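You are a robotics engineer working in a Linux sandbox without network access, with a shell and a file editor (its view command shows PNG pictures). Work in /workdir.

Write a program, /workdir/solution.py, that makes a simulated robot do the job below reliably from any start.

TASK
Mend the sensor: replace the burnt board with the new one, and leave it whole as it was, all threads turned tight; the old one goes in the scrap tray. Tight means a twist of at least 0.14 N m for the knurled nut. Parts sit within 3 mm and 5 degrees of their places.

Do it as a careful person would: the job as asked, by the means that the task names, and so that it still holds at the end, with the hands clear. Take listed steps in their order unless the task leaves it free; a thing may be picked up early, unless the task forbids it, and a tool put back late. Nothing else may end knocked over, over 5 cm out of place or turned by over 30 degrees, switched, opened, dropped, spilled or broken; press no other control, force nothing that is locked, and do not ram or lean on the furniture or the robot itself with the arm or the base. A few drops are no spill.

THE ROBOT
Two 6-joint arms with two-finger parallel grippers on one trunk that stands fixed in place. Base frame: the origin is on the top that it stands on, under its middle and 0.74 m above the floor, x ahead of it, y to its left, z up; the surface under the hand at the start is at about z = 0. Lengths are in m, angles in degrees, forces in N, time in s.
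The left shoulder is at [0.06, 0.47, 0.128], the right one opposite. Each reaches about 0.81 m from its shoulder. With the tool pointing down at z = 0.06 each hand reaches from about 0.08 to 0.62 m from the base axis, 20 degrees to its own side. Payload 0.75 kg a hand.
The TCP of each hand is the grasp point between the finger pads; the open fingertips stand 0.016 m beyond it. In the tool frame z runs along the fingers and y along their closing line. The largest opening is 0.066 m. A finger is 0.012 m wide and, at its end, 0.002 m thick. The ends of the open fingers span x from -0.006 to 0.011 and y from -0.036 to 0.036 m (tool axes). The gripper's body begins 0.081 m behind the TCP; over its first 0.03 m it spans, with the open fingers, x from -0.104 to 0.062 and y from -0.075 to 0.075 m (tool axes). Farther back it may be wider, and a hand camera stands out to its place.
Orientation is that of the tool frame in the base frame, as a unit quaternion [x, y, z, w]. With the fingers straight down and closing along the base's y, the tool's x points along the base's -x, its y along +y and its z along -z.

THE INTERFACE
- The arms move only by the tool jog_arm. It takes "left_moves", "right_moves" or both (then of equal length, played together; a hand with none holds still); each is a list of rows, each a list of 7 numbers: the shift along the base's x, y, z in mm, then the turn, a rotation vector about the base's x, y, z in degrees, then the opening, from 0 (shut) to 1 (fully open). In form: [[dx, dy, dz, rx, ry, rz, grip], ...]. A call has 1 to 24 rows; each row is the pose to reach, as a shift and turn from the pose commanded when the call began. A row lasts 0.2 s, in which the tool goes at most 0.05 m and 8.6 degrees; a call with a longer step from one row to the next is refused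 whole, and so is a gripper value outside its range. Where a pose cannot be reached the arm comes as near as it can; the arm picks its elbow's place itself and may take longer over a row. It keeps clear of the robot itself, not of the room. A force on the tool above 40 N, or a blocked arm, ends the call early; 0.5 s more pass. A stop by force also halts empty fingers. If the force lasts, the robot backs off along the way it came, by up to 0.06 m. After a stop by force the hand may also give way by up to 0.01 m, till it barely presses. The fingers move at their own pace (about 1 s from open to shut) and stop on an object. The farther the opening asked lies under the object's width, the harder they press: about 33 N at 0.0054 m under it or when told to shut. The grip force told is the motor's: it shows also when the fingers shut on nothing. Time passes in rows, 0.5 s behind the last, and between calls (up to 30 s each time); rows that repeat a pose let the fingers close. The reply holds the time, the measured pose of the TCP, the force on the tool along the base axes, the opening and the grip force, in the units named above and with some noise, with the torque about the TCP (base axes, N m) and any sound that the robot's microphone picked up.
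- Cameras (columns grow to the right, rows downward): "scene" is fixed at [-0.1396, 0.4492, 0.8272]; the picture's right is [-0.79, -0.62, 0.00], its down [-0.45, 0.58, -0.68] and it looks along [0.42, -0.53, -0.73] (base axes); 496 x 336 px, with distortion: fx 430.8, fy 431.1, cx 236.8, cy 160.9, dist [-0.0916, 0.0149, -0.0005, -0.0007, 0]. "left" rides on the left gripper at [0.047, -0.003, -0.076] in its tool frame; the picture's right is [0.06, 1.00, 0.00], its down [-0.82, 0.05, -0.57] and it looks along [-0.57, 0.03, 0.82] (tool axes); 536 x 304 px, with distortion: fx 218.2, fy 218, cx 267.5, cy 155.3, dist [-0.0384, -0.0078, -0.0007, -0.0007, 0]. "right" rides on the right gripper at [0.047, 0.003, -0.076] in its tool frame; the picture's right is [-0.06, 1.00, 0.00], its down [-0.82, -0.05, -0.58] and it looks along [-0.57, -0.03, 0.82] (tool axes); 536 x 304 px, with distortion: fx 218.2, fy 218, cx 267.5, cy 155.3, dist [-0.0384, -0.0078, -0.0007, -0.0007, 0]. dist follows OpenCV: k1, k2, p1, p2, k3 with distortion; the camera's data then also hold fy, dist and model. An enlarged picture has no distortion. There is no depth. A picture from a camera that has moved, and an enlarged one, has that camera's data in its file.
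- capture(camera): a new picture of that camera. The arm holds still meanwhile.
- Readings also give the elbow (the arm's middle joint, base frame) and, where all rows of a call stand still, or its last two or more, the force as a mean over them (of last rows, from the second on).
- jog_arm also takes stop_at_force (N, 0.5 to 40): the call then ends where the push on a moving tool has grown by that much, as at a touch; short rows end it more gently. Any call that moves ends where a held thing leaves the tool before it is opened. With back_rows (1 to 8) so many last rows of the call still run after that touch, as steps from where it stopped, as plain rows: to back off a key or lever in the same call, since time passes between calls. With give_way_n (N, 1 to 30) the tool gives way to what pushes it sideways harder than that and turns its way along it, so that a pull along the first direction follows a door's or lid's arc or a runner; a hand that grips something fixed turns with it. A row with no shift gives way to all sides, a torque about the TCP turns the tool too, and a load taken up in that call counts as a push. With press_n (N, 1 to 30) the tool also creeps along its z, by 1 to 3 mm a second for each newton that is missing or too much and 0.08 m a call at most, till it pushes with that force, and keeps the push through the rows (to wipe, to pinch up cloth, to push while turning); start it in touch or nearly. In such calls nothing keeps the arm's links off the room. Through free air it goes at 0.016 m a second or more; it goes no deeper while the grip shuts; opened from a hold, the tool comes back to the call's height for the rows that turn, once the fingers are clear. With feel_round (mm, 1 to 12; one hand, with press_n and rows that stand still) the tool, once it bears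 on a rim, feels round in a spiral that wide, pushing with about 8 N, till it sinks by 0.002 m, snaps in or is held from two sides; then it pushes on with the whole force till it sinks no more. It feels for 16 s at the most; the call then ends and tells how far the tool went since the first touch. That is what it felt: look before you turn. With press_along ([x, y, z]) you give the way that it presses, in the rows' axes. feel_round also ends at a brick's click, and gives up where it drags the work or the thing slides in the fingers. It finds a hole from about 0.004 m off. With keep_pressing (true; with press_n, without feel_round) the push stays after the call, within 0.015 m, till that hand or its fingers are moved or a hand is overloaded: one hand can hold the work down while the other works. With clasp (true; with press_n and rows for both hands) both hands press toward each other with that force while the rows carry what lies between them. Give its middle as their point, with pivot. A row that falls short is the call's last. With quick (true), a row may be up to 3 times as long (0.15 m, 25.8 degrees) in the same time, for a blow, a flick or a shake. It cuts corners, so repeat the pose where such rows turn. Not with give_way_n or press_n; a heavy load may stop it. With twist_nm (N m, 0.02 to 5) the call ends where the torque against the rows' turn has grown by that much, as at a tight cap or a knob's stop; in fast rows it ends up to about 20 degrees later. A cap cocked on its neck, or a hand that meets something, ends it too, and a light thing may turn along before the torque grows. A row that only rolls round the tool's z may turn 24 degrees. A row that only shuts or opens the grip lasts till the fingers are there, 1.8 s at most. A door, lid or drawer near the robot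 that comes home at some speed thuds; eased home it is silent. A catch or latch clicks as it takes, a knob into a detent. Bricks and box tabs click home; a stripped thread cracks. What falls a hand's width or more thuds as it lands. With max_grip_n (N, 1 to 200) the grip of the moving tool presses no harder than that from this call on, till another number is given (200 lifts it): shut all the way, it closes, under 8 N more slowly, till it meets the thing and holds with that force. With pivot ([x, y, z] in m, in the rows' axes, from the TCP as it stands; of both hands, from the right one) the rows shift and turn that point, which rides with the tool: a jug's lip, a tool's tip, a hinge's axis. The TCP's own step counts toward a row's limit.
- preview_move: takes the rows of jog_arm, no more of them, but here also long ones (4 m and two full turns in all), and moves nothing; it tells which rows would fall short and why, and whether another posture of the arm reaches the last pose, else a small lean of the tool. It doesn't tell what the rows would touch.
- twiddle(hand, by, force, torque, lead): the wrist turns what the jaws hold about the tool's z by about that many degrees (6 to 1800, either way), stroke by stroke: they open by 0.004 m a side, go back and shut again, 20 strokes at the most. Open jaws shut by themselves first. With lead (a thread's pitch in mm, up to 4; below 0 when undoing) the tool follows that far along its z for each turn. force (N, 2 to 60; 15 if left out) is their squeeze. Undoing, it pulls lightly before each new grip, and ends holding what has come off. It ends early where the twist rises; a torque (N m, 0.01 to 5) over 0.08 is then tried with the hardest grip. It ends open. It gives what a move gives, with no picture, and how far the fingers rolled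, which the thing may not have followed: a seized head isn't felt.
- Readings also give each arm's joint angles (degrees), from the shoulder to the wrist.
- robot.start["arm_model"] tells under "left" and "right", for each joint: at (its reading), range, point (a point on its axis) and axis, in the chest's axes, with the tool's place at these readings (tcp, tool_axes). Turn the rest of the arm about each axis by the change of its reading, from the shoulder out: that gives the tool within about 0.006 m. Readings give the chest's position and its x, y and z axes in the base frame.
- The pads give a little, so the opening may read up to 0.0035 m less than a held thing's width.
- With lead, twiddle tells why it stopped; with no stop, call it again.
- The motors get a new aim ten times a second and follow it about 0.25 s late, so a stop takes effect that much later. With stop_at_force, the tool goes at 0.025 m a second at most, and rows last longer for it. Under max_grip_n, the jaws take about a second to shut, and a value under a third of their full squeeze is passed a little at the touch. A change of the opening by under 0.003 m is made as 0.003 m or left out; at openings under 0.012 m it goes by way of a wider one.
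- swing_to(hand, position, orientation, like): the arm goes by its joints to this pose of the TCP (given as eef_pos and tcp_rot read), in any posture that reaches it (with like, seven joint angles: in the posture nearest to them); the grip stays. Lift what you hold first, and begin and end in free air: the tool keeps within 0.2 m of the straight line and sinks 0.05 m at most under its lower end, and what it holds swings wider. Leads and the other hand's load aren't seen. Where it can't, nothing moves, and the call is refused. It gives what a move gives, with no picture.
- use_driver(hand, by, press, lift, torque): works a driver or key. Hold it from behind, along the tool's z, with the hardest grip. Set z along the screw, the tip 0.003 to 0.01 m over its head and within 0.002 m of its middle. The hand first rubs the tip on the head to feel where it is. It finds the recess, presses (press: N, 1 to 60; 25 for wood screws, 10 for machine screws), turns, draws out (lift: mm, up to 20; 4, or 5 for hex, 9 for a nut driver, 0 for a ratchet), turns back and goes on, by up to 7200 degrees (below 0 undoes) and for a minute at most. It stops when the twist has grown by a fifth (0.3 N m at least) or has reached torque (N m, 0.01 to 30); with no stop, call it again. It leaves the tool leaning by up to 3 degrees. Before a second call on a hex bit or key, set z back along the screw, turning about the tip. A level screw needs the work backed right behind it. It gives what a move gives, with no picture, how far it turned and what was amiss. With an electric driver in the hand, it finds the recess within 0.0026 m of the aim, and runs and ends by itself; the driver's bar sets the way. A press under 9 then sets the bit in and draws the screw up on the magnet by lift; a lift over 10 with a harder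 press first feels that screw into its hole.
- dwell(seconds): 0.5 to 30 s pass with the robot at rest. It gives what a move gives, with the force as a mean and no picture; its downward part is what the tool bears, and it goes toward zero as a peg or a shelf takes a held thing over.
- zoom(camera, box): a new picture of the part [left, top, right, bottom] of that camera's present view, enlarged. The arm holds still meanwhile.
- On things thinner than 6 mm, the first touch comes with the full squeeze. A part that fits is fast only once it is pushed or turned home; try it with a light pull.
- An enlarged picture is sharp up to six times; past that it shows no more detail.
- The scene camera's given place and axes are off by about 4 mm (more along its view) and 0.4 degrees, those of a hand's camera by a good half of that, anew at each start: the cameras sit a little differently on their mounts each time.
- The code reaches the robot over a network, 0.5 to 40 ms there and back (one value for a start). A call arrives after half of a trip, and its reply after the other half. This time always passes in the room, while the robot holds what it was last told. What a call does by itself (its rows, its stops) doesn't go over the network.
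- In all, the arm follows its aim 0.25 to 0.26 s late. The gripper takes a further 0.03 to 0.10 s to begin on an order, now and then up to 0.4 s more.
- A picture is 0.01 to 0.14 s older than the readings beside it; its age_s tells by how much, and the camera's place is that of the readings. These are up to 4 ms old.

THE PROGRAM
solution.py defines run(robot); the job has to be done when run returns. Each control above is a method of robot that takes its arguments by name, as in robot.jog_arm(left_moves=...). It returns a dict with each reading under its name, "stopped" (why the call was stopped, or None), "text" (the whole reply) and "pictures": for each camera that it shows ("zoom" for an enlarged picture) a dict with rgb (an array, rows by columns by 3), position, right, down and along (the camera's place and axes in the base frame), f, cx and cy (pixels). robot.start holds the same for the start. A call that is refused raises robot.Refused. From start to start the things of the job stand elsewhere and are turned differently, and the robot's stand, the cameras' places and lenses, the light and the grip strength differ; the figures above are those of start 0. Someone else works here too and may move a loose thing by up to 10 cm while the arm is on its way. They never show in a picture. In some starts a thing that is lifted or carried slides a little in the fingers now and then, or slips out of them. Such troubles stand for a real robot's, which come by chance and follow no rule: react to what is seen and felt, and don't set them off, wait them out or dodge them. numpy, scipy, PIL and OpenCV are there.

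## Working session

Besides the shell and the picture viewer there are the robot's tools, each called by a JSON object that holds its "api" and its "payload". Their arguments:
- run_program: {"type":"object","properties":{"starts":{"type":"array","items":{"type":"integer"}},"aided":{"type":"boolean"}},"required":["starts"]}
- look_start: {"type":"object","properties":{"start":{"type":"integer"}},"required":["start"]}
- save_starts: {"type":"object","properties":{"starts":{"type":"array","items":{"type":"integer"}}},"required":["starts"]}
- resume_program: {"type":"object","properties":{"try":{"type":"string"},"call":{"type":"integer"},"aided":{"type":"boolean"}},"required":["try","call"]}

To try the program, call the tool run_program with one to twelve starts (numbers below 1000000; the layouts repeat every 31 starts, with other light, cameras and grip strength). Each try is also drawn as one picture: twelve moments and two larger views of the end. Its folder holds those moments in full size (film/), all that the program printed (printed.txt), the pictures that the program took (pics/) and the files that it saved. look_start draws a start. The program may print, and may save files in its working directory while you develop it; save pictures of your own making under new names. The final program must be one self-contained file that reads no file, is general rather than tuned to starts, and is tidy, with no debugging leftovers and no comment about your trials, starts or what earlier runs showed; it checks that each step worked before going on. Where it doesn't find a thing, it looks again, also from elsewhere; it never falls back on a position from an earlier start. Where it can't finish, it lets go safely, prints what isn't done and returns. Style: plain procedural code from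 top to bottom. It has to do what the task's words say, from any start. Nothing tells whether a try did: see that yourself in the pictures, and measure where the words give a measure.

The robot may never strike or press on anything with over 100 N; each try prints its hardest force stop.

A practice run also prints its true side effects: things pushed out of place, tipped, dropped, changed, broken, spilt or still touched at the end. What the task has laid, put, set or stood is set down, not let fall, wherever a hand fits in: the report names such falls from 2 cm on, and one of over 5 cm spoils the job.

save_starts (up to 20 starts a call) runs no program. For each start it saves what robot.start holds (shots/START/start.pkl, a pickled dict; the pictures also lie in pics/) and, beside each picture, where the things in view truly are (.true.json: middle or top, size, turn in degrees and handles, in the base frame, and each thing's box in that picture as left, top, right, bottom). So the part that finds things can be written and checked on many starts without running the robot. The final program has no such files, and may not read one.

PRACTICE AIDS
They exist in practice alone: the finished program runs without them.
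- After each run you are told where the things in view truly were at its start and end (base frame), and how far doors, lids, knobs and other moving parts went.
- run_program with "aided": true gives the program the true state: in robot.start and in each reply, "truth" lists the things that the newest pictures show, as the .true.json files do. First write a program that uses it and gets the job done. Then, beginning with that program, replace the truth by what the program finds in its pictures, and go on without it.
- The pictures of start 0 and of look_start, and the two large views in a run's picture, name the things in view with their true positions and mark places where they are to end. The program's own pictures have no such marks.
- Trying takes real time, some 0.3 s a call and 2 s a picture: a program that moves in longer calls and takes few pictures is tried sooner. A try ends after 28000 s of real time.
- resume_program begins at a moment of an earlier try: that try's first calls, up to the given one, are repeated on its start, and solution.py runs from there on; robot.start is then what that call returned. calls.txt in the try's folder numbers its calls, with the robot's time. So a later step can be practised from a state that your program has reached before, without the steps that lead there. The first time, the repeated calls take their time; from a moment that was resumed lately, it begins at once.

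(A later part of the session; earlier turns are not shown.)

```bash
cd /workdir && cat src/30_vision.py
```

```text
# ---------------------------------------------------------------- pictures

def given_camera(picture):
    return frame([picture["right"], picture["down"], picture["along"]], picture["position"])


def project(picture, points):
    """Pixels of points given in the camera's frame."""
    depth = np.maximum(points[..., 2], 1e-3)
    x, y = np.clip(points[..., 0] / depth, -1.6, 1.6), np.clip(points[..., 1] / depth, -1.2, 1.2)
    if picture.get("dist") is not None:
        k1, k2, p1, p2, k3 = picture["dist"]
        r = np.minimum(x * x + y * y, 2.8)
        s = 1 + r * (k1 + r * (k2 + r * k3))
        x, y = x * s + 2 * p1 * x * y + p2 * (r + 2 * x * x), y * s + p1 * (r + 2 * y * y) + 2 * p2 * x * y
    return np.stack([picture["cx"] + picture["f"] * x, picture["cy"] + picture.get("fy", picture["f"]) * y], -1)


def inside(picture, pixels, margin=0):
    rows, columns = picture["rgb"].shape[:2]
    u, v = pixels[..., 0], pixels[..., 1]
    return (u >= margin) & (u <= columns - 1 - margin) & (v >= margin) & (v <= rows - 1 - margin)


def sample(image, pixels):
    pixels = pixels.astype(np.float32)
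    return cv2.remap(image, pixels[..., 0], pixels[..., 1], cv2.INTER_LINEAR, borderMode=cv2.BORDER_REPLICATE)


def take(arm, points=None):
    """A picture by the hand's camera, enlarged about these points of the room if there are any."""
    robot, side = arm["robot"], arm["side"]
    if points is None:
        picture = dict(robot.capture(camera=side)["pictures"][side])
    else:
        whole = arm["lens"]
        rows, columns = whole["rgb"].shape[:2]
        pixels = project(whole, apply(inv(camera(arm)), points))
        low, high = pixels.min(0) - 8, pixels.max(0) + 8
        half = np.clip(max((high - low) / (columns, rows)), 1 / 6, 1) * np.array([columns, rows]) / 2
        middle = np.clip((low + high) / 2, half, (columns, rows) - half)
        box = [int(round(value)) for value in (*(middle - half), *(middle + half))]
        picture = dict(robot.zoom(camera=side, box=box)["pictures"]["zoom"])
    picture.update(pose=camera(arm), q=arm["q"], mount=arm["mount"], width=arm["width"], held=arm["held"],
                   table=arm["table"])
    return picture


def behind_hand(picture, points):
    """Which points (camera frame) are hidden by the fingers or by what they hold."""
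    if "mount" not in picture:
        return np.zeros(points.shape[:-1], bool)
    eye, points = picture["mount"][:3, 3], apply(picture["mount"], points)
    hidden = np.zeros(points.shape[:-1], bool)
    for back in np.r_[0:12:1.5, 12:62:3]:
        share = (TIP - back - eye[2]) / np.maximum(points[..., 2] - eye[2], 1e-3)
        x, y = (eye[k] + share * (points[..., k] - eye[k]) for k in (0, 1))
        out = abs(y) - picture["width"] / 2
        hidden |= ((share < 1) & (x < 9.8 + 0.21 * back) & (x > -2.8 - 0.13 * back) & (out > -0.7)
                   & (out < (2.5 + 0.47 * back if back < 32 else 80)))
    return hidden


def outline(a, b, r, step):
    """Points and outward normals round a rounded rectangle."""
    points, normals = [], []
    for k, corner in enumerate(((1, 1), (-1, 1), (-1, -1), (1, -1))):
        out = np.round([np.cos(k * np.pi / 2), np.sin(k * np.pi / 2)])
        across, along = (a, b - r) if k % 2 == 0 else (b, a - r)
        count = int(2 * along / step)
        for i in range(count):
            points.append(out * across + np.array([-out[1], out[0]]) * along * ((2 * i + 1) / count - 1))
            normals.append(out)
        count = int(round(r * np.pi / 2 / step))
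        for i in range(count):
            angle = (k + (i + 0.5) / count) * np.pi / 2
            normals.append(np.array([np.cos(angle), np.sin(angle)]))
            points.append(np.multiply(corner, (a - r, b - r)) + r * normals[-1])
    return np.array(points), np.array(normals)


def prism(a, b, r, low, high, x=0.0, holes=(), fillet=0.0, rims=(1, 0), solid=True):
    """An upright rounded block with holes (a, b, r, x); rims names its top (1) and bottom (0) edges."""
    loops = [(a - fillet, b - fillet, max(r - fillet, 0), 0, 1)] + [(*hole, -1) for hole in holes]
    points, normals, tops = [np.zeros((0, 3))], [np.zeros((0, 3))], [np.zeros(0, bool)]
    for la, lb, lr, lx, sign in loops:
        p, n = outline(la, lb, lr, min(1.6, la / 3.5))
        for top in rims:
            points.append(np.c_[p + (x + lx, 0), np.full(len(p), high - fillet if top else low + fillet)])
            normals.append(np.c_[sign * n, np.zeros(len(p))])
            tops.append(np.full(len(p), bool(top)))
    return dict(a=a, b=b, r=r, low=low, high=high, x=x, holes=holes, fillet=fillet, solid=solid,
                upright=a == b == r and len(rims) > 0,
                points=np.vstack(points), normals=np.vstack(normals), tops=np.concatenate(tops))


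def lifted(shape, dz, dx=0.0):
    return [dict(s, low=s["low"] + dz, high=s["high"] + dz, x=s["x"] + dx, points=s["points"] + (dx, 0, dz))
            for s in shape]


def behind(shape, points, eye):
    """Which points are hidden from the eye by the shape."""
    hidden, ray = np.zeros(len(points), bool), eye - points
    rise = np.where(abs(ray[:, 2]) < 1e-6, 1e-6, ray[:, 2])
    for s in (s for s in shape if s["solid"]):
        skin = 0.1 + 0.4 * s["fillet"]
        enter = np.clip((s["low"] + skin - points[:, 2]) / rise, 0, 1)
        leave = np.clip((s["high"] - skin - points[:, 2]) / rise, 0, 1)
        share = enter[:, None] + (leave - enter)[:, None] * np.linspace(0, 1, max(3, int(s["high"] - s["low"]) // 2))
        x, y = points[:, :1] + share * ray[:, :1] - s["x"], points[:, 1:2] + share * ray[:, 1:2]
        within = box_distance(x, y, s["a"], s["b"], s["r"]) < -skin
        for a, b, r, hx in s["holes"]:
            within &= box_distance(x - hx, y, a, b, r) > skin
        hidden |= within.any(1) & (leave != enter)
    return hidden


def edges(picture, T, shape):
    """Points and tangents of the edges that the picture shows of a shape at T (camera frame)."""
    eye = inv(T)[:3, 3]
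    points, tangents = [], []
    for s in shape:
        p, n = s["points"], s["normals"]
        along = np.cross((0, 0, 1.0), n)
        facing = ((eye - p) * n).sum(1) > 0
        if s["fillet"]:
            out = np.cross(along, eye - p)
            p = p + s["fillet"] * out / norm(out, axis=1)[:, None] * np.sign((out * n).sum(1))[:, None]
        keep = facing != s["tops"] if s["fillet"] else facing | s["tops"]
        points.append(p[keep])
        tangents.append(along[keep])
        away = eye[:2] - (s["x"], 0)
        if s["upright"] and norm(away) > 3 * s["r"]:
            z = np.arange(s["low"] + 1, s["high"] - 0.5, 1.6)
            for angle in np.arctan2(away[1], away[0]) + np.array([1, -1]) * np.arccos(s["r"] / norm(away)):
                points.append(np.c_[np.tile((s["x"] + s["r"] * np.cos(angle), s["r"] * np.sin(angle)), (len(z), 1)), z])
                tangents.append(np.tile((0, 0, 1.0), (len(z), 1)))
    points, tangents = np.vstack(points), np.vstack(tangents)
    seen = apply(T, points)
    keep = inside(picture, project(picture, seen), 3) & ~behind(shape, points, eye) & ~behind_hand(picture, seen)
    held = picture.get("held")
    if held and not picture.get("of_held"):
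        to_held = inv(held["grasp"]) @ picture["mount"]
        keep &= ~behind(held["cover"], apply(to_held, seen), to_held[:3, 3])
    return points[keep], tangents[keep]


def edge_maps(rgb, blur):
    """For twelve directions, how surely an edge of that direction runs through or near each pixel."""
    image = cv2.GaussianBlur(100 * np.log(rgb.astype(np.float32) + 25), (0, 0), 1.0)
    gx, gy = cv2.Sobel(image, cv2.CV_32F, 1, 0) / 8, cv2.Sobel(image, cv2.CV_32F, 0, 1) / 8
    xx, xy, yy = (gx * gx).sum(2), (gx * gy).sum(2), (gy * gy).sum(2)
    grain = max(0.4, float(np.sqrt(np.median(xx + yy))))
    disc = cv2.getStructuringElement(cv2.MORPH_ELLIPSE, (2 * int(blur / 2) + 1,) * 2)
    maps = []
    for angle in np.arange(12) * np.pi / 12:
        c, s = float(np.cos(angle)), float(np.sin(angle))
        power = np.maximum(c * c * xx + 2 * c * s * xy + s * s * yy, 0)
        sure = (power / (xx + yy + 1e-6)) ** 6 * np.clip((np.sqrt(power) / grain - 1.5) / 4, 0, 1)
        maps.append(cv2.GaussianBlur(cv2.dilate(sure, disc), (0, 0), blur / 2) if blur > 1 else sure)
    return np.array(maps)


def support(picture, poses, points, tangents, blur=1):
    """For each pose (camera frame), the share of the edge points that the picture bears out."""
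    cache = picture.setdefault("maps", {})
    if blur not in cache:
        cache[blur] = edge_maps(picture["rgb"], blur)
    maps, turns = cache[blur], poses[:, :3, :3].transpose(0, 2, 1).astype(np.float32)
    seen = points.astype(np.float32) @ turns + poses[:, None, :3, 3].astype(np.float32)
    pixels = project(picture, seen)
    way = project(picture, seen + 0.5 * tangents.astype(np.float32) @ turns) - pixels
    direction = np.round(np.arctan2(-way[..., 0], way[..., 1]) * 12 / np.pi).astype(int) % 12
    u = np.round(pixels[..., 0]).astype(int).clip(0, maps.shape[2] - 1)
    v = np.round(pixels[..., 1]).astype(int).clip(0, maps.shape[1] - 1)
    return np.where(inside(picture, pixels), maps[direction, v, u], 0.15).mean(1)


def varied(T, changes, middle):
    """T with each of the changes (shift, turn) made in its own axes, about the point middle."""
    steps = np.tile(np.eye(4), (len(changes), 1, 1))
    steps[:, :3, :3] = Rotation.from_rotvec(changes[:, 3:], degrees=True).as_matrix()
    steps[:, :3, 3] = changes[:, :3] + middle - steps[:, :3, :3] @ middle
    return T @ steps


def search(picture, T, edges_at, spread, middle, count=900):
    """The best of many poses round T, sought from coarse to fine."""
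    random = np.random.default_rng(0)
    changes = random.normal(size=(count, 6)) * spread
    changes[0] = 0
    reach = picture["f"] * (max(spread[:3]) + 0.5 * max(spread[3:])) / norm(apply(T, middle))
    best = T
    for blur in [b for b in (10, 6, 4) if b < 0.9 * reach] + [2, 1]:
        points, tangents = edges_at(best)
        if len(points) < 12:
            break
        thin = slice(None, None, max(1, len(points) // 160))
        for _ in range(2):
            scores = support(picture, varied(T, changes, middle), points[thin], tangents[thin], blur)
            elite = changes[np.argsort(-scores)[:count // 30]]
            best = varied(T, elite[:1], middle)[0]
            scatter = 0.3 * np.cov(elite.T) + np.diag((0.03 * spread) ** 2)
            changes = elite[random.integers(len(elite), size=count)]
            changes = changes + random.multivariate_normal(np.zeros(6), scatter, count)
            changes[0] = elite[0]
    return best


def refine(picture, T, edges_at, expected, spread, middle):
    """Moves T till its edges lie on the picture's. Also returns the information that they give."""
    image, steps = picture["rgb"].astype(np.float32), np.arange(-4.5, 4.6, 0.5)
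    information = np.zeros((6, 6))
    for _ in range(2):
        points, tangents = edges_at(T)
        if len(points) < 12:
            break
        pixels = project(picture, apply(T, points))
        way = project(picture, apply(T, points + 0.1 * tangents)) - pixels
        way /= norm(way, axis=1)[:, None] + 1e-9
        across = np.c_[way[:, 1], -way[:, 0]]
        line = pixels[:, None] + steps[None, :, None] * across[:, None]
        profile = sum(sample(image, line + k * way[:, None]) for k in (-1.5, -0.5, 0.5, 1.5)) / 4
        slope = 2 * norm(ndimage.gaussian_filter1d(profile, 1.3, axis=1, order=1), axis=2)
        left, peak, right = slope[:, 2:-4], slope[:, 3:-3], slope[:, 4:-2]
        place = steps[3:-3] + 0.25 * np.clip((left - right) / np.minimum(left - 2 * peak + right, -1e-6), -1, 1)
        worth = (((peak >= left) & (peak > right)) * np.clip((peak - 2.5) / 12, 0, 1)
                 * np.sqrt(peak / (peak.max(1, keepdims=True) + 1e-6)))
        for width in (1.5, 1.1, 0.8, 0.6, 0.6):
            tried = varied(T, np.vstack([np.zeros(6), 0.01 * np.eye(6)]), middle)
            shifts = np.array([((project(picture, apply(U, points)) - pixels) * across).sum(1) for U in tried])
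            J, misses = (shifts[1:] - shifts[0]).T / 0.01, place - shifts[0][:, None]
            weights = worth / (1 + (misses / width) ** 2) ** 2
            pick = np.arange(len(points)), weights.argmax(1)
            information = J.T @ (J * weights[pick][:, None])
            pull = gap(pose(middle), inv(T) @ expected @ pose(middle)) / spread ** 2
            change = np.linalg.solve(information + np.diag(spread ** -2.0), J.T @ (weights[pick] * misses[pick]) + pull)
            T = varied(T, change[None], middle)[0]
    return T, information


def match(picture, guess, shape, spread, edges_at=None):
    """Fits a shape near its guessed pose in the room: its pose, and how well the picture bears it out."""
    edges_at = edges_at or (lambda T: edges(picture, T, shape))
    middle = np.array([0, 0, max(s["high"] for s in shape) * 0.8 if shape else 0])
    expected, spread = inv(picture["pose"]) @ guess, np.array(spread, float)
    T, information = refine(picture, search(picture, expected, edges_at, spread, middle), edges_at,
                            expected, spread, middle)
    points, tangents = edges_at(T)
    score = support(picture, T[None], points, tangents)[0] if len(points) >= 12 else 0.0
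    return dict(pose=picture["pose"] @ T, score=float(score), seen=T, information=information, middle=middle,
                points=len(points))


# ---------------------------------------------------------------- the arm's own errors

def finger_edges(width):
    """The outline of both fingertips as the hand's camera sees it, in the tool's frame."""
    points, tangents = [], []
    for sign in (1, -1):
        for begin, end in (((8.0, 0, TIP), (-1.0, 0, TIP)), ((-1.6, 0, TIP - 1), (-3.8, 0, TIP - 18)),
                           ((8.8, 1.7, TIP - 1.5), (12.2, 9.3, TIP - 18))):
            begin, end = (np.multiply(np.add(p, (0, width / 2, 0)), (1, sign, 1)) for p in (begin, end))
            points.append(np.linspace(begin, end, 20))
            tangents.append(np.tile((end - begin) / norm(end - begin), (20, 1)))
    return np.vstack(points), np.vstack(tangents)


def find_mount(arm):
    """Corrects the camera's place on the hand by where it sees the open fingertips."""
    tips = [(x, y, z) for x in (-10, 10) for y in (-45, 45) for z in (TIP, -5)]
    picture = take(arm, apply(tool(arm), tips))
    found = match(picture, tool(arm), [], (2.5, 2.5, 2.5, 0.1, 0.1, 0.1), lambda T: finger_edges(arm["width"]))
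    if found["score"] > 0.6:
        arm["mount"] = inv(found["seen"])
    return found["score"] > 0.6


def calibrate(arm, picture, found):
    """Adds a view of the thing, which stands level on the table, and fits the joints' offsets to all views."""
    doubt = inv(found["information"] + 1e-4 * np.eye(6)) + np.diag(np.array([0.25, 0.25, 0.4, 0.15, 0.15, 0.1]) ** 2)
    views = arm["views"]
    views.append(dict(q=picture["q"], seen=found["seen"] @ pose(found["middle"]), weight=np.linalg.cholesky(inv(doubt)).T))

    def places(x):
        mount = arm["mount"] @ pose(turn=x[6:9])
        return [forward(arm, view["q"] + x[:6])[0] @ mount @ view["seen"] for view in views]

    def misfit(x):
        terms = [x[:6] / 3.0, x[6:9] / 0.15,
                 (forward(arm, views[0]["q"] + x[:6])[0] - forward(arm, views[0]["q"])[0])[:3, 3] / 6.0]
        for view, place in zip(views, places(x)):
            terms.append(view["weight"] @ gap(np.eye(4), inv(place) @ flat(x[9], x[10], found["middle"][2], x[11])))
        return np.concatenate(terms)

    begin = np.r_[arm["offset"], np.zeros(3)]
    latest = places(begin)[-1]
    best = least_squares(misfit, np.r_[begin, latest[:2, 3], yaw_of(latest)], loss="soft_l1", f_scale=1.5, max_nfev=25,
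                         x_scale="jac", ftol=1e-4)
    arm["offset"] = best.x[:6]
    return forward(arm, picture["q"] + arm["offset"])[0] @ arm["mount"] @ found["seen"]
```

```bash
cd /workdir && cat src/40_parts.py
```

```text
# ---------------------------------------------------------------- the things of the job

STUD_X, STUD_TOP, BASE_TOP, NUT_SEAT, NUT_LOOSE, TRAY_FLOOR = 38.0, 82.0, 20.0, 67.0, 73.0, 4.0
HOLES = [(3.55, 3.55, 3.55, STUD_X), (3.55, 3.55, 3.55, -STUD_X)]


def kind(shape, colour, patches, **more):
    """colour: hue, its tolerance, and the ranges of saturation and brightness against the table, at the patches.
    A glossy thing has a second such colour, its glare."""
    x, y, z = patches
    return dict(shape=shape, colour=colour, half=(shape[0]["a"], shape[0]["b"]), top=shape[0]["high"],
                patches=np.array([(i * u, j * y, z) for u in x for i in (1, -1) for j in (1, -1)], float), **more)


def plate(half, corner, thick, seat, depth, colour, opening=(), extra=(), **more):
    """A part of the stack; depth is how far above its underside the fingertips take it."""
    return kind([prism(48, half, corner, 0, thick, holes=HOLES + list(opening)), *extra], colour,
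                ((29, 42), 16, thick), seat=seat, x=0, depth=depth, **more)


NUT = kind([prism(9.9, 9.9, 9.9, 2, 13, holes=[(3.2, 3.2, 3.2, 0)])], (175, 180, 0, 0.3, -1.4, 1), ((4.5,), 4.5, 13),
           seat=NUT_LOOSE, depth=5, crisp=0.75)
KINDS = {
    "base": kind([prism(62, 42, 2, 4.5, BASE_TOP, fillet=2)], (175, 50, 0.05, 0.35, -1.5, -0.1), ((25, 55), 35, BASE_TOP)),
    "burnt board": plate(25, 1, 9, 20, 2.5, (315, 35, 0.15, 0.7, -1.5, 0.3), glare=(260, 55, 0.05, 0.2, -0.8, 0.35)),
    "new board": plate(25, 1, 9, 20, 2.5, (233, 25, 0.22, 0.9, -1.5, 0.4)),
    "lamp frame": plate(22, 1, 14, 29, 5, (180, 180, 0, 0.2, -0.35, 1), [(22, 15, 0, 0)]),
    "window": plate(25, 1, 8, 43, 2, (188, 45, 0.07, 0.36, -0.5, 0.8)),
    "gel carrier": plate(22, 1, 8, 51, 2.5, (0, 25, 0.3, 1.5, -1.2, 0.6), extra=[prism(20, 13.5, 3, 8, 19, fillet=2, rims=())]),
    "bezel": plate(25, 4, 8, 59, 2, (185, 20, 0.4, 1.5, -1.8, 0.6), [(22, 15.2, 0, 0)]),
    "near nut": dict(NUT, x=STUD_X),
    "far nut": dict(NUT, x=-STUD_X),
    "scrap tray": kind([prism(75, 50, 8, 0, 25, holes=[(72, 47, 5, 0)], rims=(1,))], (30, 18, 0.35, 1.2, -1.6, 0.4),
                       ((25, 60), 36, 12)),
}
COVER = ["lamp frame", "window", "gel carrier", "bezel"]
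NUTS = ["near nut", "far nut"]
PARTS = ["burnt board", "new board"] + COVER + NUTS
FALLEN = dict(KINDS, window=dict(KINDS["window"], shape=[prism(48, 25, 1, 0, 8, fillet=0.2)]))  # clear: only its outline shows


def sensor_kind(on):
    """The base with these parts and nuts on it, each at its height."""
    shape, face = list(KINDS["base"]["shape"]), KINDS["base"]
    stack = sorted((name for name in on if name not in NUTS), key=on.get)
    for name in stack:
        face = KINDS[name]
        blocks = lifted(face["shape"], face["seat"])
        if name != stack[-1]:
            blocks = [prism(s["a"], s["b"], s["r"], s["low"], s["high"], fillet=s["fillet"], rims=()) for s in blocks]
        shape += blocks
    for name in NUTS:
        x = KINDS[name]["x"]
        if name in on:
            shape += lifted(NUT["shape"], on[name], x)
        else:
            shape.append(prism(2.9, 2.9, 2.9, BASE_TOP, STUD_TOP - 1, x, rims=(1,)))
    seat = face.get("seat", 0)
    return dict(face, shape=shape, patches=face["patches"] + (0, 0, seat), top=face["top"] + seat, box=(62, 42, STUD_TOP))


def box_of(thing):
    return thing.get("box", (*thing["half"], thing["top"]))


def corners(T, thing, margin):
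    a, b, top = box_of(thing)
    a, b = max(a + margin, 38), max(b + margin, 38)
    return apply(T, [(i * a, j * b, z) for i in (1, -1) for j in (1, -1) for z in (0, top)])


# ---------------------------------------------------------------- finding them in a picture

GRID = np.stack([*np.meshgrid(np.arange(0, 500, 5.0), np.arange(-480, 485, 5.0)), np.zeros((193, 100))], -1)
ASKEW = [(0, 0, 0), (12, 25, 0), (12, -25, 0), (25, 42, 0), (25, -42, 0), (10, 0, 12), (10, 0, -12), (28, 0, 32),
         (28, 0, -32), (65, 0, 20), (65, 0, -20), (18, 0, 0), (42, 0, 0), (66, 0, 0)]  # height, lean sideways and lengthways


def table_in(picture):
    """Where the cells of GRID lie in the picture, and which of them it shows."""
    seen = apply(inv(picture["pose"]), GRID)
    pixels = project(picture, seen)
    return pixels, inside(picture, pixels, 2) & (seen[..., 2] > 0) & (norm(seen, axis=-1) < 600) & ~behind_hand(picture, seen)


def overview(job, arm):
    """A whole picture; the table's colour in it becomes the measure for all other colours."""
    picture = take(arm)
    pixels, shown = table_in(picture)
    shown &= (GRID[..., 0] > 60) & (GRID[..., 0] < 400)
    if (shown & job["bare"]).sum() > 300:
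        shown &= job["bare"]
    if shown.sum() > 300:
        picture["table"] = arm["table"] = np.median(sample(picture["rgb"], pixels)[shown], 0)
    return picture


def colours(picture):
    """Hue, saturation and brightness of each pixel, against the table's colour."""
    if "colours" not in picture:
        change = np.log((cv2.blur(picture["rgb"], (3, 3)) + 8.0) / (picture["table"] + 8.0))
        u, v = change @ (1, 0, -1) / np.sqrt(2), change @ (1, -2, 1) / np.sqrt(6)
        picture["colours"] = np.dstack([np.degrees(np.arctan2(v, u)), np.hypot(u, v), change.mean(2)]).astype(np.float32)
    return picture["colours"]


def likeness(picture, poses, thing):
    """For each pose (camera frame), the share of the thing's patches that have its colour."""
    h, s, b = colours(picture).transpose(2, 0, 1)
    fits = np.zeros(h.shape, bool)
    for hue, tolerance, pale, rich, dark, bright in (thing[key] for key in ("colour", "glare") if key in thing):
        fits |= (abs(wrap(h - hue)) <= tolerance) & (s >= pale) & (s <= rich) & (b >= dark) & (b <= bright)
    pixels = project(picture, thing["patches"] @ poses[:, :3, :3].transpose(0, 2, 1) + poses[:, None, :3, 3])
    u, v = np.round(pixels).astype(int).clip(0, (fits.shape[1] - 1, fits.shape[0] - 1)).transpose(2, 0, 1)
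    return np.where(inside(picture, pixels), fits[v, u], 0.3).mean(1)


def fit(picture, guess, thing, spread):
    """Fits the thing's edges near the guess. A knurled rim is never crisp, and the score allows for that."""
    spread = np.array(spread, float) * (1, 1, 1, 1, 1, 0.02 if thing["half"][0] == thing["half"][1] else 1)
    found = match(picture, guess, thing["shape"], spread)
    found["score"] /= thing.get("crisp", 1)
    return found


def stood(found, point=None):
    """The pose that was found, made level about this point of the thing."""
    point = pose(found["middle"] if point is None else point)
    return levelled(found["pose"] @ point) @ inv(point)


def candidates(picture, thing, fell_at=None, possible=lambda P: True):
    """Where in a whole picture the thing may be: (score, pose), the best first.
    It is taken to stand on the table or, if it fell, to lie near that place in one of the ways of ASKEW."""
    a, b = thing["half"]
    rim, normals = outline(a, b, a if a == b else 0, a / 4)
    points, tangents = np.c_[rim, np.full(len(rim), thing["top"])], np.c_[-normals[:, 1], normals[:, 0], 0 * rim[:, 0]]
    seen = apply(inv(picture["pose"]), GRID + (0, 0, thing["top"]))
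    shown = inside(picture, project(picture, seen)) & (seen[..., 2] > 0) & (norm(seen, axis=-1) < 560)
    ways, spread, count, least = ASKEW[:1], (4, 4, 5, 2.5, 2.5, 5), 4, 0.45
    if fell_at is not None:
        shown &= norm(GRID[..., :2] - fell_at[:2, 3], axis=-1) < 170
        ways, spread, count, least = ASKEW, (4, 4, 8, 6, 6, 5), 10, 0.8
        if a == b:
            ways, spread, count, least = [way for way in ASKEW if not any(way[1:])], (4, 4, 8, 1, 1, 5), 6, 0.7
    trials = []
    for height, *lean in ways:
        for yaw in range(0, 1 if a == b else 180, 10):
            places = np.tile(flat(0, 0, height, yaw) @ pose(turn=(*lean, 0)), (shown.sum(), 1, 1))
            places[:, :2, 3] = GRID[shown][:, :2]
            poses = inv(picture["pose"]) @ places
            alike = likeness(picture, poses, thing)
            keep = np.flatnonzero(alike > least)
            scores = support(picture, poses[keep], points, tangents, 4) * alike[keep]
            trials += [(scores[k], places[keep[k]]) for k in np.argsort(-scores)[:40] if scores[k] > 0.25]
    tried, results = [], []
    for score, place in sorted(trials, key=lambda trial: -trial[0]):
        if len(tried) < count and all(norm(place[:3, 2:] @ (120, 1) - other) > b for other in tried) and possible(place):
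            tried.append(place[:3, 2:] @ (120, 1))
            found = fit(picture, place, thing, spread)
            alike = min(1, likeness(picture, found["seen"][None], thing)[0] / (least + 0.15))
            whole = len(edges(dict(picture, width=200), found["seen"], thing["shape"])[0]) + 1
            merit = found["score"] * alike * np.sqrt(found["points"] / whole) * (0.6 + 0.4 * score)
            results.append((merit, levelled(found["pose"], 0) if fell_at is None else found["pose"]))
    return sorted(((merit, P) for merit, P in results if merit > 0.3 and possible(P)), key=lambda result: -result[0])


def chart(job, picture):
    """Enters the bare table that a whole picture shows into the map, and what it sees there from straight above."""
    pixels, shown = table_in(picture)
    image = cv2.GaussianBlur(np.log(picture["rgb"].astype(np.float32) + 8), (0, 0), 1.2)
    uneven = cv2.morphologyEx(image, cv2.MORPH_GRADIENT, np.ones((3, 3))).max(2)
    _, saturation, brightness = sample(colours(picture), pixels).transpose(2, 0, 1)
    bare = shown & (saturation < 0.07) & (brightness > -0.7) & (sample(uneven, pixels) < 0.07)
    steep = norm(GRID[..., :2] - picture["pose"][:2, 3], axis=-1) < 0.9 * picture["pose"][2, 3]
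    tips = project(picture, apply(inv(picture["mount"]), (10, 0, TIP)))
    job["bare"] = np.where(shown & steep & (pixels[..., 1] < tips[1] - 8), bare, job["bare"] | bare)
```

```bash
cd /workdir && cat src/50_moves.py
```

```text
# ---------------------------------------------------------------- getting about

CLEAR = 105.0  # fingertips at this height pass over the sensor, also with a load
REACH = 540.0  # from a shoulder, with the fingers down
STATIONS = [(250, 150), (300, 90), (230, 280)]  # where the hands look round, each on its own side


def hand_at(P, x=0.0, y=0.0, z=0.0):
    """The tool's pose with its fingertips at this point of the frame P."""
    return P @ flat(x, y, z + TIP) @ DOWN


def to_shoulder(arm, T):
    return arm["points"][0, :2] - T[:2, 3]


def reaches(arm, T):
    return norm(to_shoulder(arm, T)) <= REACH


def radial(arm, T):
    """The level frame at T whose x points to the arm's shoulder."""
    x, y = to_shoulder(arm, T)
    return flat(*T[:3, 3], np.degrees(np.arctan2(y, x)))


def facing(arm, T):
    """T or T turned by half a turn: the one that suits the wrist and keeps the gripper's body off the trunk."""
    def merit(U):
        return U[:3, 0] @ radial(arm, U)[:3, 0] + min(0, norm(apply(U, (-100, 0, 0))[:2]) - 85) / 15

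    return max((T, T @ flat(0, 0, 0, 180)), key=merit)


def within_reach(arm, goal):
    """The goal, drawn toward the shoulder and turned a little if need be."""
    for back in range(0, 200, 10):
        for turn in (0, 20, -20):
            T = pose(back * radial(arm, goal)[:3, 0]) @ goal @ flat(0, 0, 0, turn)
            if joints_for(arm, T) is not None:
                return T
    raise Trouble("a place is out of the %s arm's reach" % arm["side"])


def travel(arm, goal, opening=None):
    """Goes to the goal; unless that is close by, at a height that clears everything."""
    here = tool(arm)
    way = gap(here, goal)
    stations = [(goal, opening)]
    if norm(way[:2]) > 45 or abs(way[5]) > 15:
        stations = [(within_reach(arm, raised(T, CLEAR + TIP - T[2, 3])), fingers)
                    for T, fingers in ((here, None), (goal, opening)) if T[2, 3] < CLEAR + TIP - 6] + stations
    for station, fingers in stations:
        if go(arm, station, opening=fingers):
            raise Trouble("the %s arm was stopped on its way" % arm["side"])


def rest(arm):
    if not arm["resting"]:
        travel(arm, with_wrist(arm, hand_at(flat(300, 1.02 * arm["points"][0, 1]), z=265), 0), OPENING)
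        arm["resting"] = True


def use(job, arm):
    """Makes this the working arm, with the other one out of its way."""
    for other in job["arms"]:
        if other is not arm:
            rest(other)
    arm["resting"] = False
    job["arm"] = arm
    return arm


def arm_for(job, *names):
    """The arm that reaches the first of these things and, if one does, the others too; gauged on first use."""
    def cost(arm):
        far = [norm(to_shoulder(arm, job["places"][name])) for name in names if name in job["places"]]
        return max(far[0], REACH), max(far) > REACH, max(far) - 40 * (arm is job["arm"])

    arm = use(job, min(job["arms"], key=cost))
    if not arm["views"]:
        learn_arm(job, arm, names[0])
    return arm


# ---------------------------------------------------------------- looking

def forms(job, name):
    """What the thing may look like: the sensor with and without the part that is in doubt."""
    if name != "sensor":
        return [KINDS[name]]
    doubt = job["doubt"]
    return [sensor_kind(job["on"])] + ([sensor_kind({**job["on"], doubt: KINDS[doubt]["seat"]})] if doubt else [])


def seat_of(job, name):
    """The pose of a part or nut on the sensor."""
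    return job["places"]["sensor"] @ flat(KINDS[name]["x"], 0, job["on"].get(name, KINDS[name]["seat"]))


def in_tray(job, P):
    return np.all(abs(apply(inv(job["places"]["scrap tray"]), P[:3, 3])[:2]) < (40, 28))


def ground(job, name, P):
    """The height of what the thing stands on at P."""
    return TRAY_FLOOR if name != "scrap tray" and in_tray(job, P) else 0.0


def lies_flat(job, name, P):
    return tilt_of(P) < 5 and abs(P[2, 3] - ground(job, name, P)) < 6


def look_round(job, arm, x, y, count=6):
    """Whole pictures to all sides from high above this place."""
    station = within_reach(arm, hand_at(radial(arm, flat(np.clip(x, 220, 330), y)), z=255))
    travel(arm, with_wrist(arm, station, 180 / count - 180), OPENING)
    pictures = []
    for turn in [0] + [360 / count] * (count - 1):
        roll(arm, turn, OPENING)
        arm["aligned"] = arm["aligned"] or find_mount(arm)
        pictures.append(overview(job, arm))
    return pictures


def clashes(job, points, but):
    """Tells whether any of the points lies in the table, the sensor or a part, but for the named ones."""
    others = [(job["places"]["sensor"], KINDS["base"])]
    for part in PARTS:
        if part not in but and (part in job["on"] or part in job["places"]):
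            others.append((seat_of(job, part) if part in job["on"] else job["places"][part], KINDS[part]))
    for T, thing in others:
        x, y, z = apply(inv(T), points).T
        if np.any((box_distance(x, y, *thing["half"]) < 0) & (z < thing["top"])):
            return True
    return points[:, 2].min() < -3


def fits_in(job, name, P):
    (a, b), thick = KINDS[name]["half"], KINDS[name]["top"]
    points = [(i * a, j * b, thick / 2) for i in (-0.85, -0.4, 0, 0.4, 0.85) for j in (-0.7, 0, 0.7)]
    return not clashes(job, apply(P, points), [name] + NUTS)


def may_lean(job, name, P):
    """Tells whether a part at P is off the table, or so near another thing that it may lean on that."""
    if name not in PARTS:
        return False
    rim = outline(*np.add(KINDS[name]["half"], 4), 10, 6)[0]
    return not lies_flat(job, name, P) or clashes(job, apply(P, np.c_[rim, np.full(len(rim), 4)]), [name])


def distinct(job, name, found, least):
    """The best of these (score, pose) that lie apart, each turned the way nearest to the thing's last pose."""
    places = []
    for score, P in sorted(found, key=lambda c: -c[0]):
        if score > least and P[0, 3] < 450 and norm(P[:2, 3]) > 75 and all(norm(gap(P, other)[:2]) > 45 for other in places):
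            turned = abs(wrap(yaw_of(P) - yaw_of(job["places"].get(name, P)))) > 90
            places.append(P @ flat(0, 0, 0, 180 * turned))
    return places[:3]


def best_places(job, name, pictures):
    """The likeliest places of the thing on the table in these pictures."""
    others = [other for other in job["places"] if other not in (name, "scrap tray", *job["on"])]

    def vacant(P):
        return all(norm(gap(P, job["places"][other])[:2]) > (35 if other == "sensor" else 15) for other in others)

    found = [c for picture in pictures for form in forms(job, name) for c in candidates(picture, form, None, vacant)]
    return distinct(job, name, found, 0.33 if name == "window" else 0.44)


def next_station(arm):
    x, y = STATIONS[arm["surveys"] % len(STATIONS)]
    arm["surveys"] += 1
    return x, y * np.sign(arm["points"][0, 1])


def survey(job, names):
    """Looks round with both hands, each time from other stations, and notes where the named things seem to be."""
    pictures = [picture for arm in job["arms"] for picture in look_round(job, use(job, arm), *next_station(arm), 4)]
    for name in names:
        for P in best_places(job, name, pictures)[:1]:
            job["places"][name] = P


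def map_table(job, arm, x, y):
    for picture in look_round(job, arm, x, y):
        chart(job, picture)


def examine(job, arm, name, P, spread):
    """An enlarged picture of the thing near P, and the best fit of it."""
    shapes = forms(job, name)
    picture = take(arm, corners(P, shapes[0], 6 + 2 * spread[0]))
    return picture, max((fit(picture, P, form, spread) for form in shapes), key=lambda found: found["score"])


def confirm(job, arm, name, P, close):
    """Looks at the thing from above, then from close by. Returns its pose and the last picture, or None."""
    thing, floor, rough = forms(job, name)[0], ground(job, name, P), not arm["views"]
    P, top = levelled(P, floor), box_of(thing)[2]
    views = [(32, max(top + 50, 110), (7, 7, 7, 3, 3, 3) if rough else (6, 6, 2.5, 1.2, 1.2, 4)),
             (20, max(top + 14, 50), (1.5, 1.5, 1.5, 0.8, 0.8, 1))]
    least = 0.5
    for back, height, spread in views[:1 + close]:
        frame_ = radial(arm, P) if name in NUTS else facing(arm, P)
        travel(arm, within_reach(arm, hand_at(frame_, back, 0, height)), OPENING)
        picture, found = examine(job, arm, name, P, spread)
        if (found["score"] < least or tilt_of(found["pose"]) > (11 if rough else 5)
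                or abs(found["pose"][2, 3] - floor) > (25 if rough else 6)):
            return None
        P, least = stood(found), max(least, 0.75 * min(found["score"], 0.9))
    return P, picture


def confirm_askew(job, arm, name, P):
    """Likewise for a part that has fallen onto something, and may lie high or lean; two views have to agree."""
    thing, lean = FALLEN[name], 0.2 if name in NUTS else 1
    for back, height, spread in ((40, 140, (5, 5, 7, 5 * lean, 5 * lean, 4)), (0, CLEAR, (2, 2, 3, 3 * lean, 3 * lean, 1.5))):
        frame_ = radial(arm, P) if name in NUTS else facing(arm, levelled(P))
        travel(arm, within_reach(arm, hand_at(frame_, back, 0, max(height - P[2, 3], height - 55))), OPENING)
        picture = take(arm, corners(P, thing, 16))
        tried = [P] + [levelled(P, z) @ pose(turn=(*turn, 0)) for z, *turn in ASKEW[:3] if back and name not in NUTS]
        found = max((fit(picture, guess, thing, spread) for guess in tried), key=lambda found: found["score"])
        change, P = norm(gap(P, found["pose"])), found["pose"]
        if found["score"] < 0.6 or not fits_in(job, name, P):
            return None
    if change > 8 or tilt_of(P) > 48 or likeness(picture, found["seen"][None], thing)[0] < 0.7:
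        return None
    return P if tilt_of(P) > 4 and name not in NUTS else stood(found), picture


def view_stud(job, arm, name, rise=2):
    """A picture from close above a nut's stud, and the sensor as it shows there."""
    picture = take(arm, corners(seat_of(job, name), NUT, 0))
    return picture, fit(picture, job["places"]["sensor"], sensor_kind(job["on"]), (2.5, 2.5, rise, 0.8, 0.8, 2))


def watch_nut(job, arm, name):
    """From close above, notes anew where the sensor stands and how high the nut is. Tells whether the nut is seen."""
    picture, found = view_stud(job, arm, name)
    if found["score"] < 0.55 or tilt_of(found["pose"]) > 4:
        raise Trouble("the sensor no longer stands where it did")
    stud = found["pose"] @ flat(KINDS[name]["x"], 0)
    job["places"]["sensor"] = stood(found, (KINDS[name]["x"], 0, STUD_TOP))
    nut = fit(picture, stud @ flat(0, 0, job["on"].get(name, NUT_SEAT + 3)), NUT, (0.15, 0.15, 2.5, 0.1, 0.1, 1))
    if nut["score"] < 0.65:  # a loose nut has play on its stud
        nut = max(nut, fit(picture, stud @ flat(0, 0, NUT_LOOSE), NUT, (0.9, 0.9, 1, 0.5, 0.5, 1)),
                  key=lambda found: found["score"])
    height = (inv(stud) @ nut["pose"])[2, 3]
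    seen = nut["score"] > 0.5 and NUT_SEAT - 2 < height < NUT_LOOSE + 4
    if seen:
        job["on"][name] = height
    return seen


def settle_doubt(job, arm, picture):
    """Makes out whether the part in doubt is on the sensor: a plate from this picture, a nut from closer by."""
    name, seat = job["doubt"], seat_of(job, job["doubt"])
    if name in NUTS:
        travel(arm, hand_at(levelled(pose(seat[:3, 3]) @ flat(0, 0, 0, yaw_of(tool(arm))), 0), z=96))
        watch_nut(job, arm, name)
    else:
        found = fit(picture, seat, KINDS[name], (0.5, 0.5, 1.5, 1, 1, 1))
        sensor = inv(picture["pose"]) @ job["places"]["sensor"]
        beneath, itself = (likeness(picture, sensor[None], form)[0] for form in forms(job, "sensor"))
        if found["score"] > 0.55 and norm(gap(seat, found["pose"])[:3]) < 3.5 and itself > beneath - 0.4:
            job["on"][name] = KINDS[name]["seat"]
    job["doubt"] = None


def guesses(job, arm, name):
    """Places to look for the thing: where it was, then round about, then all round, and last on top of things."""
    last = job["places"][name]
    yield last
    travel(arm, within_reach(arm, hand_at(radial(arm, levelled(last, 0)), 70, 0, 200)), OPENING)
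    pictures = [overview(job, arm)]
    yield from best_places(job, name, pictures)
    pictures += look_round(job, arm, *last[:2, 3])
    yield from best_places(job, name, pictures[1:])
    if name in PARTS:
        found = [candidates(picture, FALLEN[name], last, lambda P: fits_in(job, name, P)) for picture in pictures]
        yield from distinct(job, name, sum(found, []), 0.33)


def locate(job, arm, name, close=True):
    """Finds the thing afresh; failing that, looks from everywhere for the next try. The hand stays above it."""
    for guess in guesses(job, arm, name):
        if norm(to_shoulder(arm, guess)) > REACH + 25:
            continue
        result = confirm_askew(job, arm, name, guess) if may_lean(job, name, guess) else confirm(job, arm, name, guess, close)
        if result:
            job["places"][name], job["seen by"][name] = result[0], arm["side"]
            if name == "sensor" and job["doubt"]:
                settle_doubt(job, arm, result[1])
            return job["places"][name]
    survey(job, [name])
    raise Trouble("the %s is not where it was" % name)


def learn_arm(job, arm, name):
    """Finds the offsets of the arm's joints from several views of one thing."""
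    P = locate(job, arm, name, close=False)
    low = 0.7 * (STUD_TOP - box_of(forms(job, name)[0])[2])
    spread = (5, 5, 7, 3, 3, 3)
    for turn, lean, back, height in ((0, 0, 35, 125), (0, 0, 45, 185), (40, 0, 45, 135), (-40, 0, 45, 135),
                                     (0, -20, 25, 135), (0, 0, 25, 108)):
        view = facing(arm, P) @ flat(0, 0, 0, turn) @ flat(back, 0, height - low + TIP) @ pose(turn=(0, lean, 0)) @ DOWN
        go(arm, within_reach(arm, view))
        picture, found = examine(job, arm, name, P, spread)
        if found["score"] > 0.5:
            P, spread = levelled(calibrate(arm, picture, found), 0), (3, 3, 3, 1.5, 1.5, 1.5)
    if len(arm["views"]) < 4:
        arm["views"], arm["offset"] = [], np.zeros(6)
        raise Trouble("the %s arm could not get its bearings" % arm["side"])
    job["places"][name], job["seen by"][name] = P, None


def glance(job, arm, name):
    """Past the held thing, from one side or the other, makes sure that the sensor or tray stands where it was seen."""
    P, thing = job["places"][name], forms(job, name)[0]
    views = [hand_at(facing(arm, P), 20, y, CLEAR + 10) for y in (100, -100)]
    for view in sorted(views, key=lambda T: abs(T[0, 3] - 240)):
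        if 110 < view[0, 3] < 390:
            travel(arm, within_reach(arm, view))
            found = fit(take(arm, corners(P, thing, 10)), P, thing, (2, 2, 1.5, 0.8, 0.8, 1.5))
            if found["score"] > 0.52 and norm(gap(P, stood(found))[:2]) < (4.5 if name == "sensor" else 12):
                return
    raise Trouble("the %s no longer stands where it did" % name)


def free_spot(job, arms, name):
    """A place for the thing on bare table, near the sensor, that these arms can reach."""
    taken = np.full(GRID.shape[:2], 999.0)
    for other, P in job["places"].items():
        if other != name and other not in job["on"]:
            local = apply(inv(P), GRID)
            half = (72, 52) if other == "sensor" else KINDS[other]["half"]
            taken = np.minimum(taken, box_distance(local[..., 0], local[..., 1], *half))
    blots = ndimage.label(~job["bare"], np.ones((3, 3)))[0]
    strange = ((blots > 0) & (np.bincount(blots.ravel())[blots] > 6) & (taken > 20)) | (norm(GRID, axis=-1) < 60)
    open_ = 5 * ndimage.distance_transform_edt(~np.pad(strange, 1, constant_values=True))[1:-1, 1:-1]
    regions = ndimage.label(open_ > 22)[0]
    open_ = open_ * (regions == np.bincount(regions[regions > 0]).argmax())
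    room = np.minimum(open_, taken)

    def at(values, points):
        return ndimage.map_coordinates(values, ((points - GRID[0, 0, :2]) / 5).T[::-1], order=1)

    cells = GRID[::2, ::2, :2].reshape(-1, 2)
    for arm in arms:
        far = norm(cells - arm["points"][0, :2], axis=1)
        cells = cells[(far > 230) & (far < REACH - (8 if len(arms) > 1 else 30)) & (cells[:, 0] >= 90)]
    detour = norm(cells - job["places"]["sensor"][:2, 3], axis=1)
    for other in job["arms"]:  # the strip where one hand can pass a board to the other is kept free
        if len(arms) == 1 and other is not arms[0] and not reaches(other, job["places"]["sensor"]):
            detour += 4 * np.maximum(0, REACH + 50 - norm(cells - other["points"][0, :2], axis=1))
    toward = arms[0]["points"][0, :2] - cells
    length, width = (0, 42) if name in NUTS else (27, 52)
    best = (np.inf, None)
    for turn in range(-60, 61, 15):
        yaws = np.arctan2(toward[:, 1], toward[:, 0]) + np.radians(turn)
        along = np.c_[np.cos(yaws), np.sin(yaws)]
        lack = np.maximum(width - np.min([at(room, cells + k * length * along) for k in (-1, 0, 1)], 0), 0)
        for x, y, need in [(0, 50, 30), (0, -50, 30), (-55, 0, 62), (55, 0, 55)][:2 + len(arms)]:  # the gripper's body
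            lack = np.maximum(lack, 0.7 * (need - at(open_, cells + x * along + y * along[:, ::-1] * (-1, 1))))
        cost = detour + 0.7 * abs(turn) + 25 * lack
        k = cost.argmin()
        if cost[k] < best[0] and lack[k] < 18:
            best = (cost[k], flat(*cells[k], 0, np.degrees(yaws[k])))
    if best[1] is None:
        if not arms[0]["held"]:
            map_table(job, arms[0], *next_station(arms[0]))
        raise Trouble("there is no room on the table for the %s" % name)
    return best[1]
```

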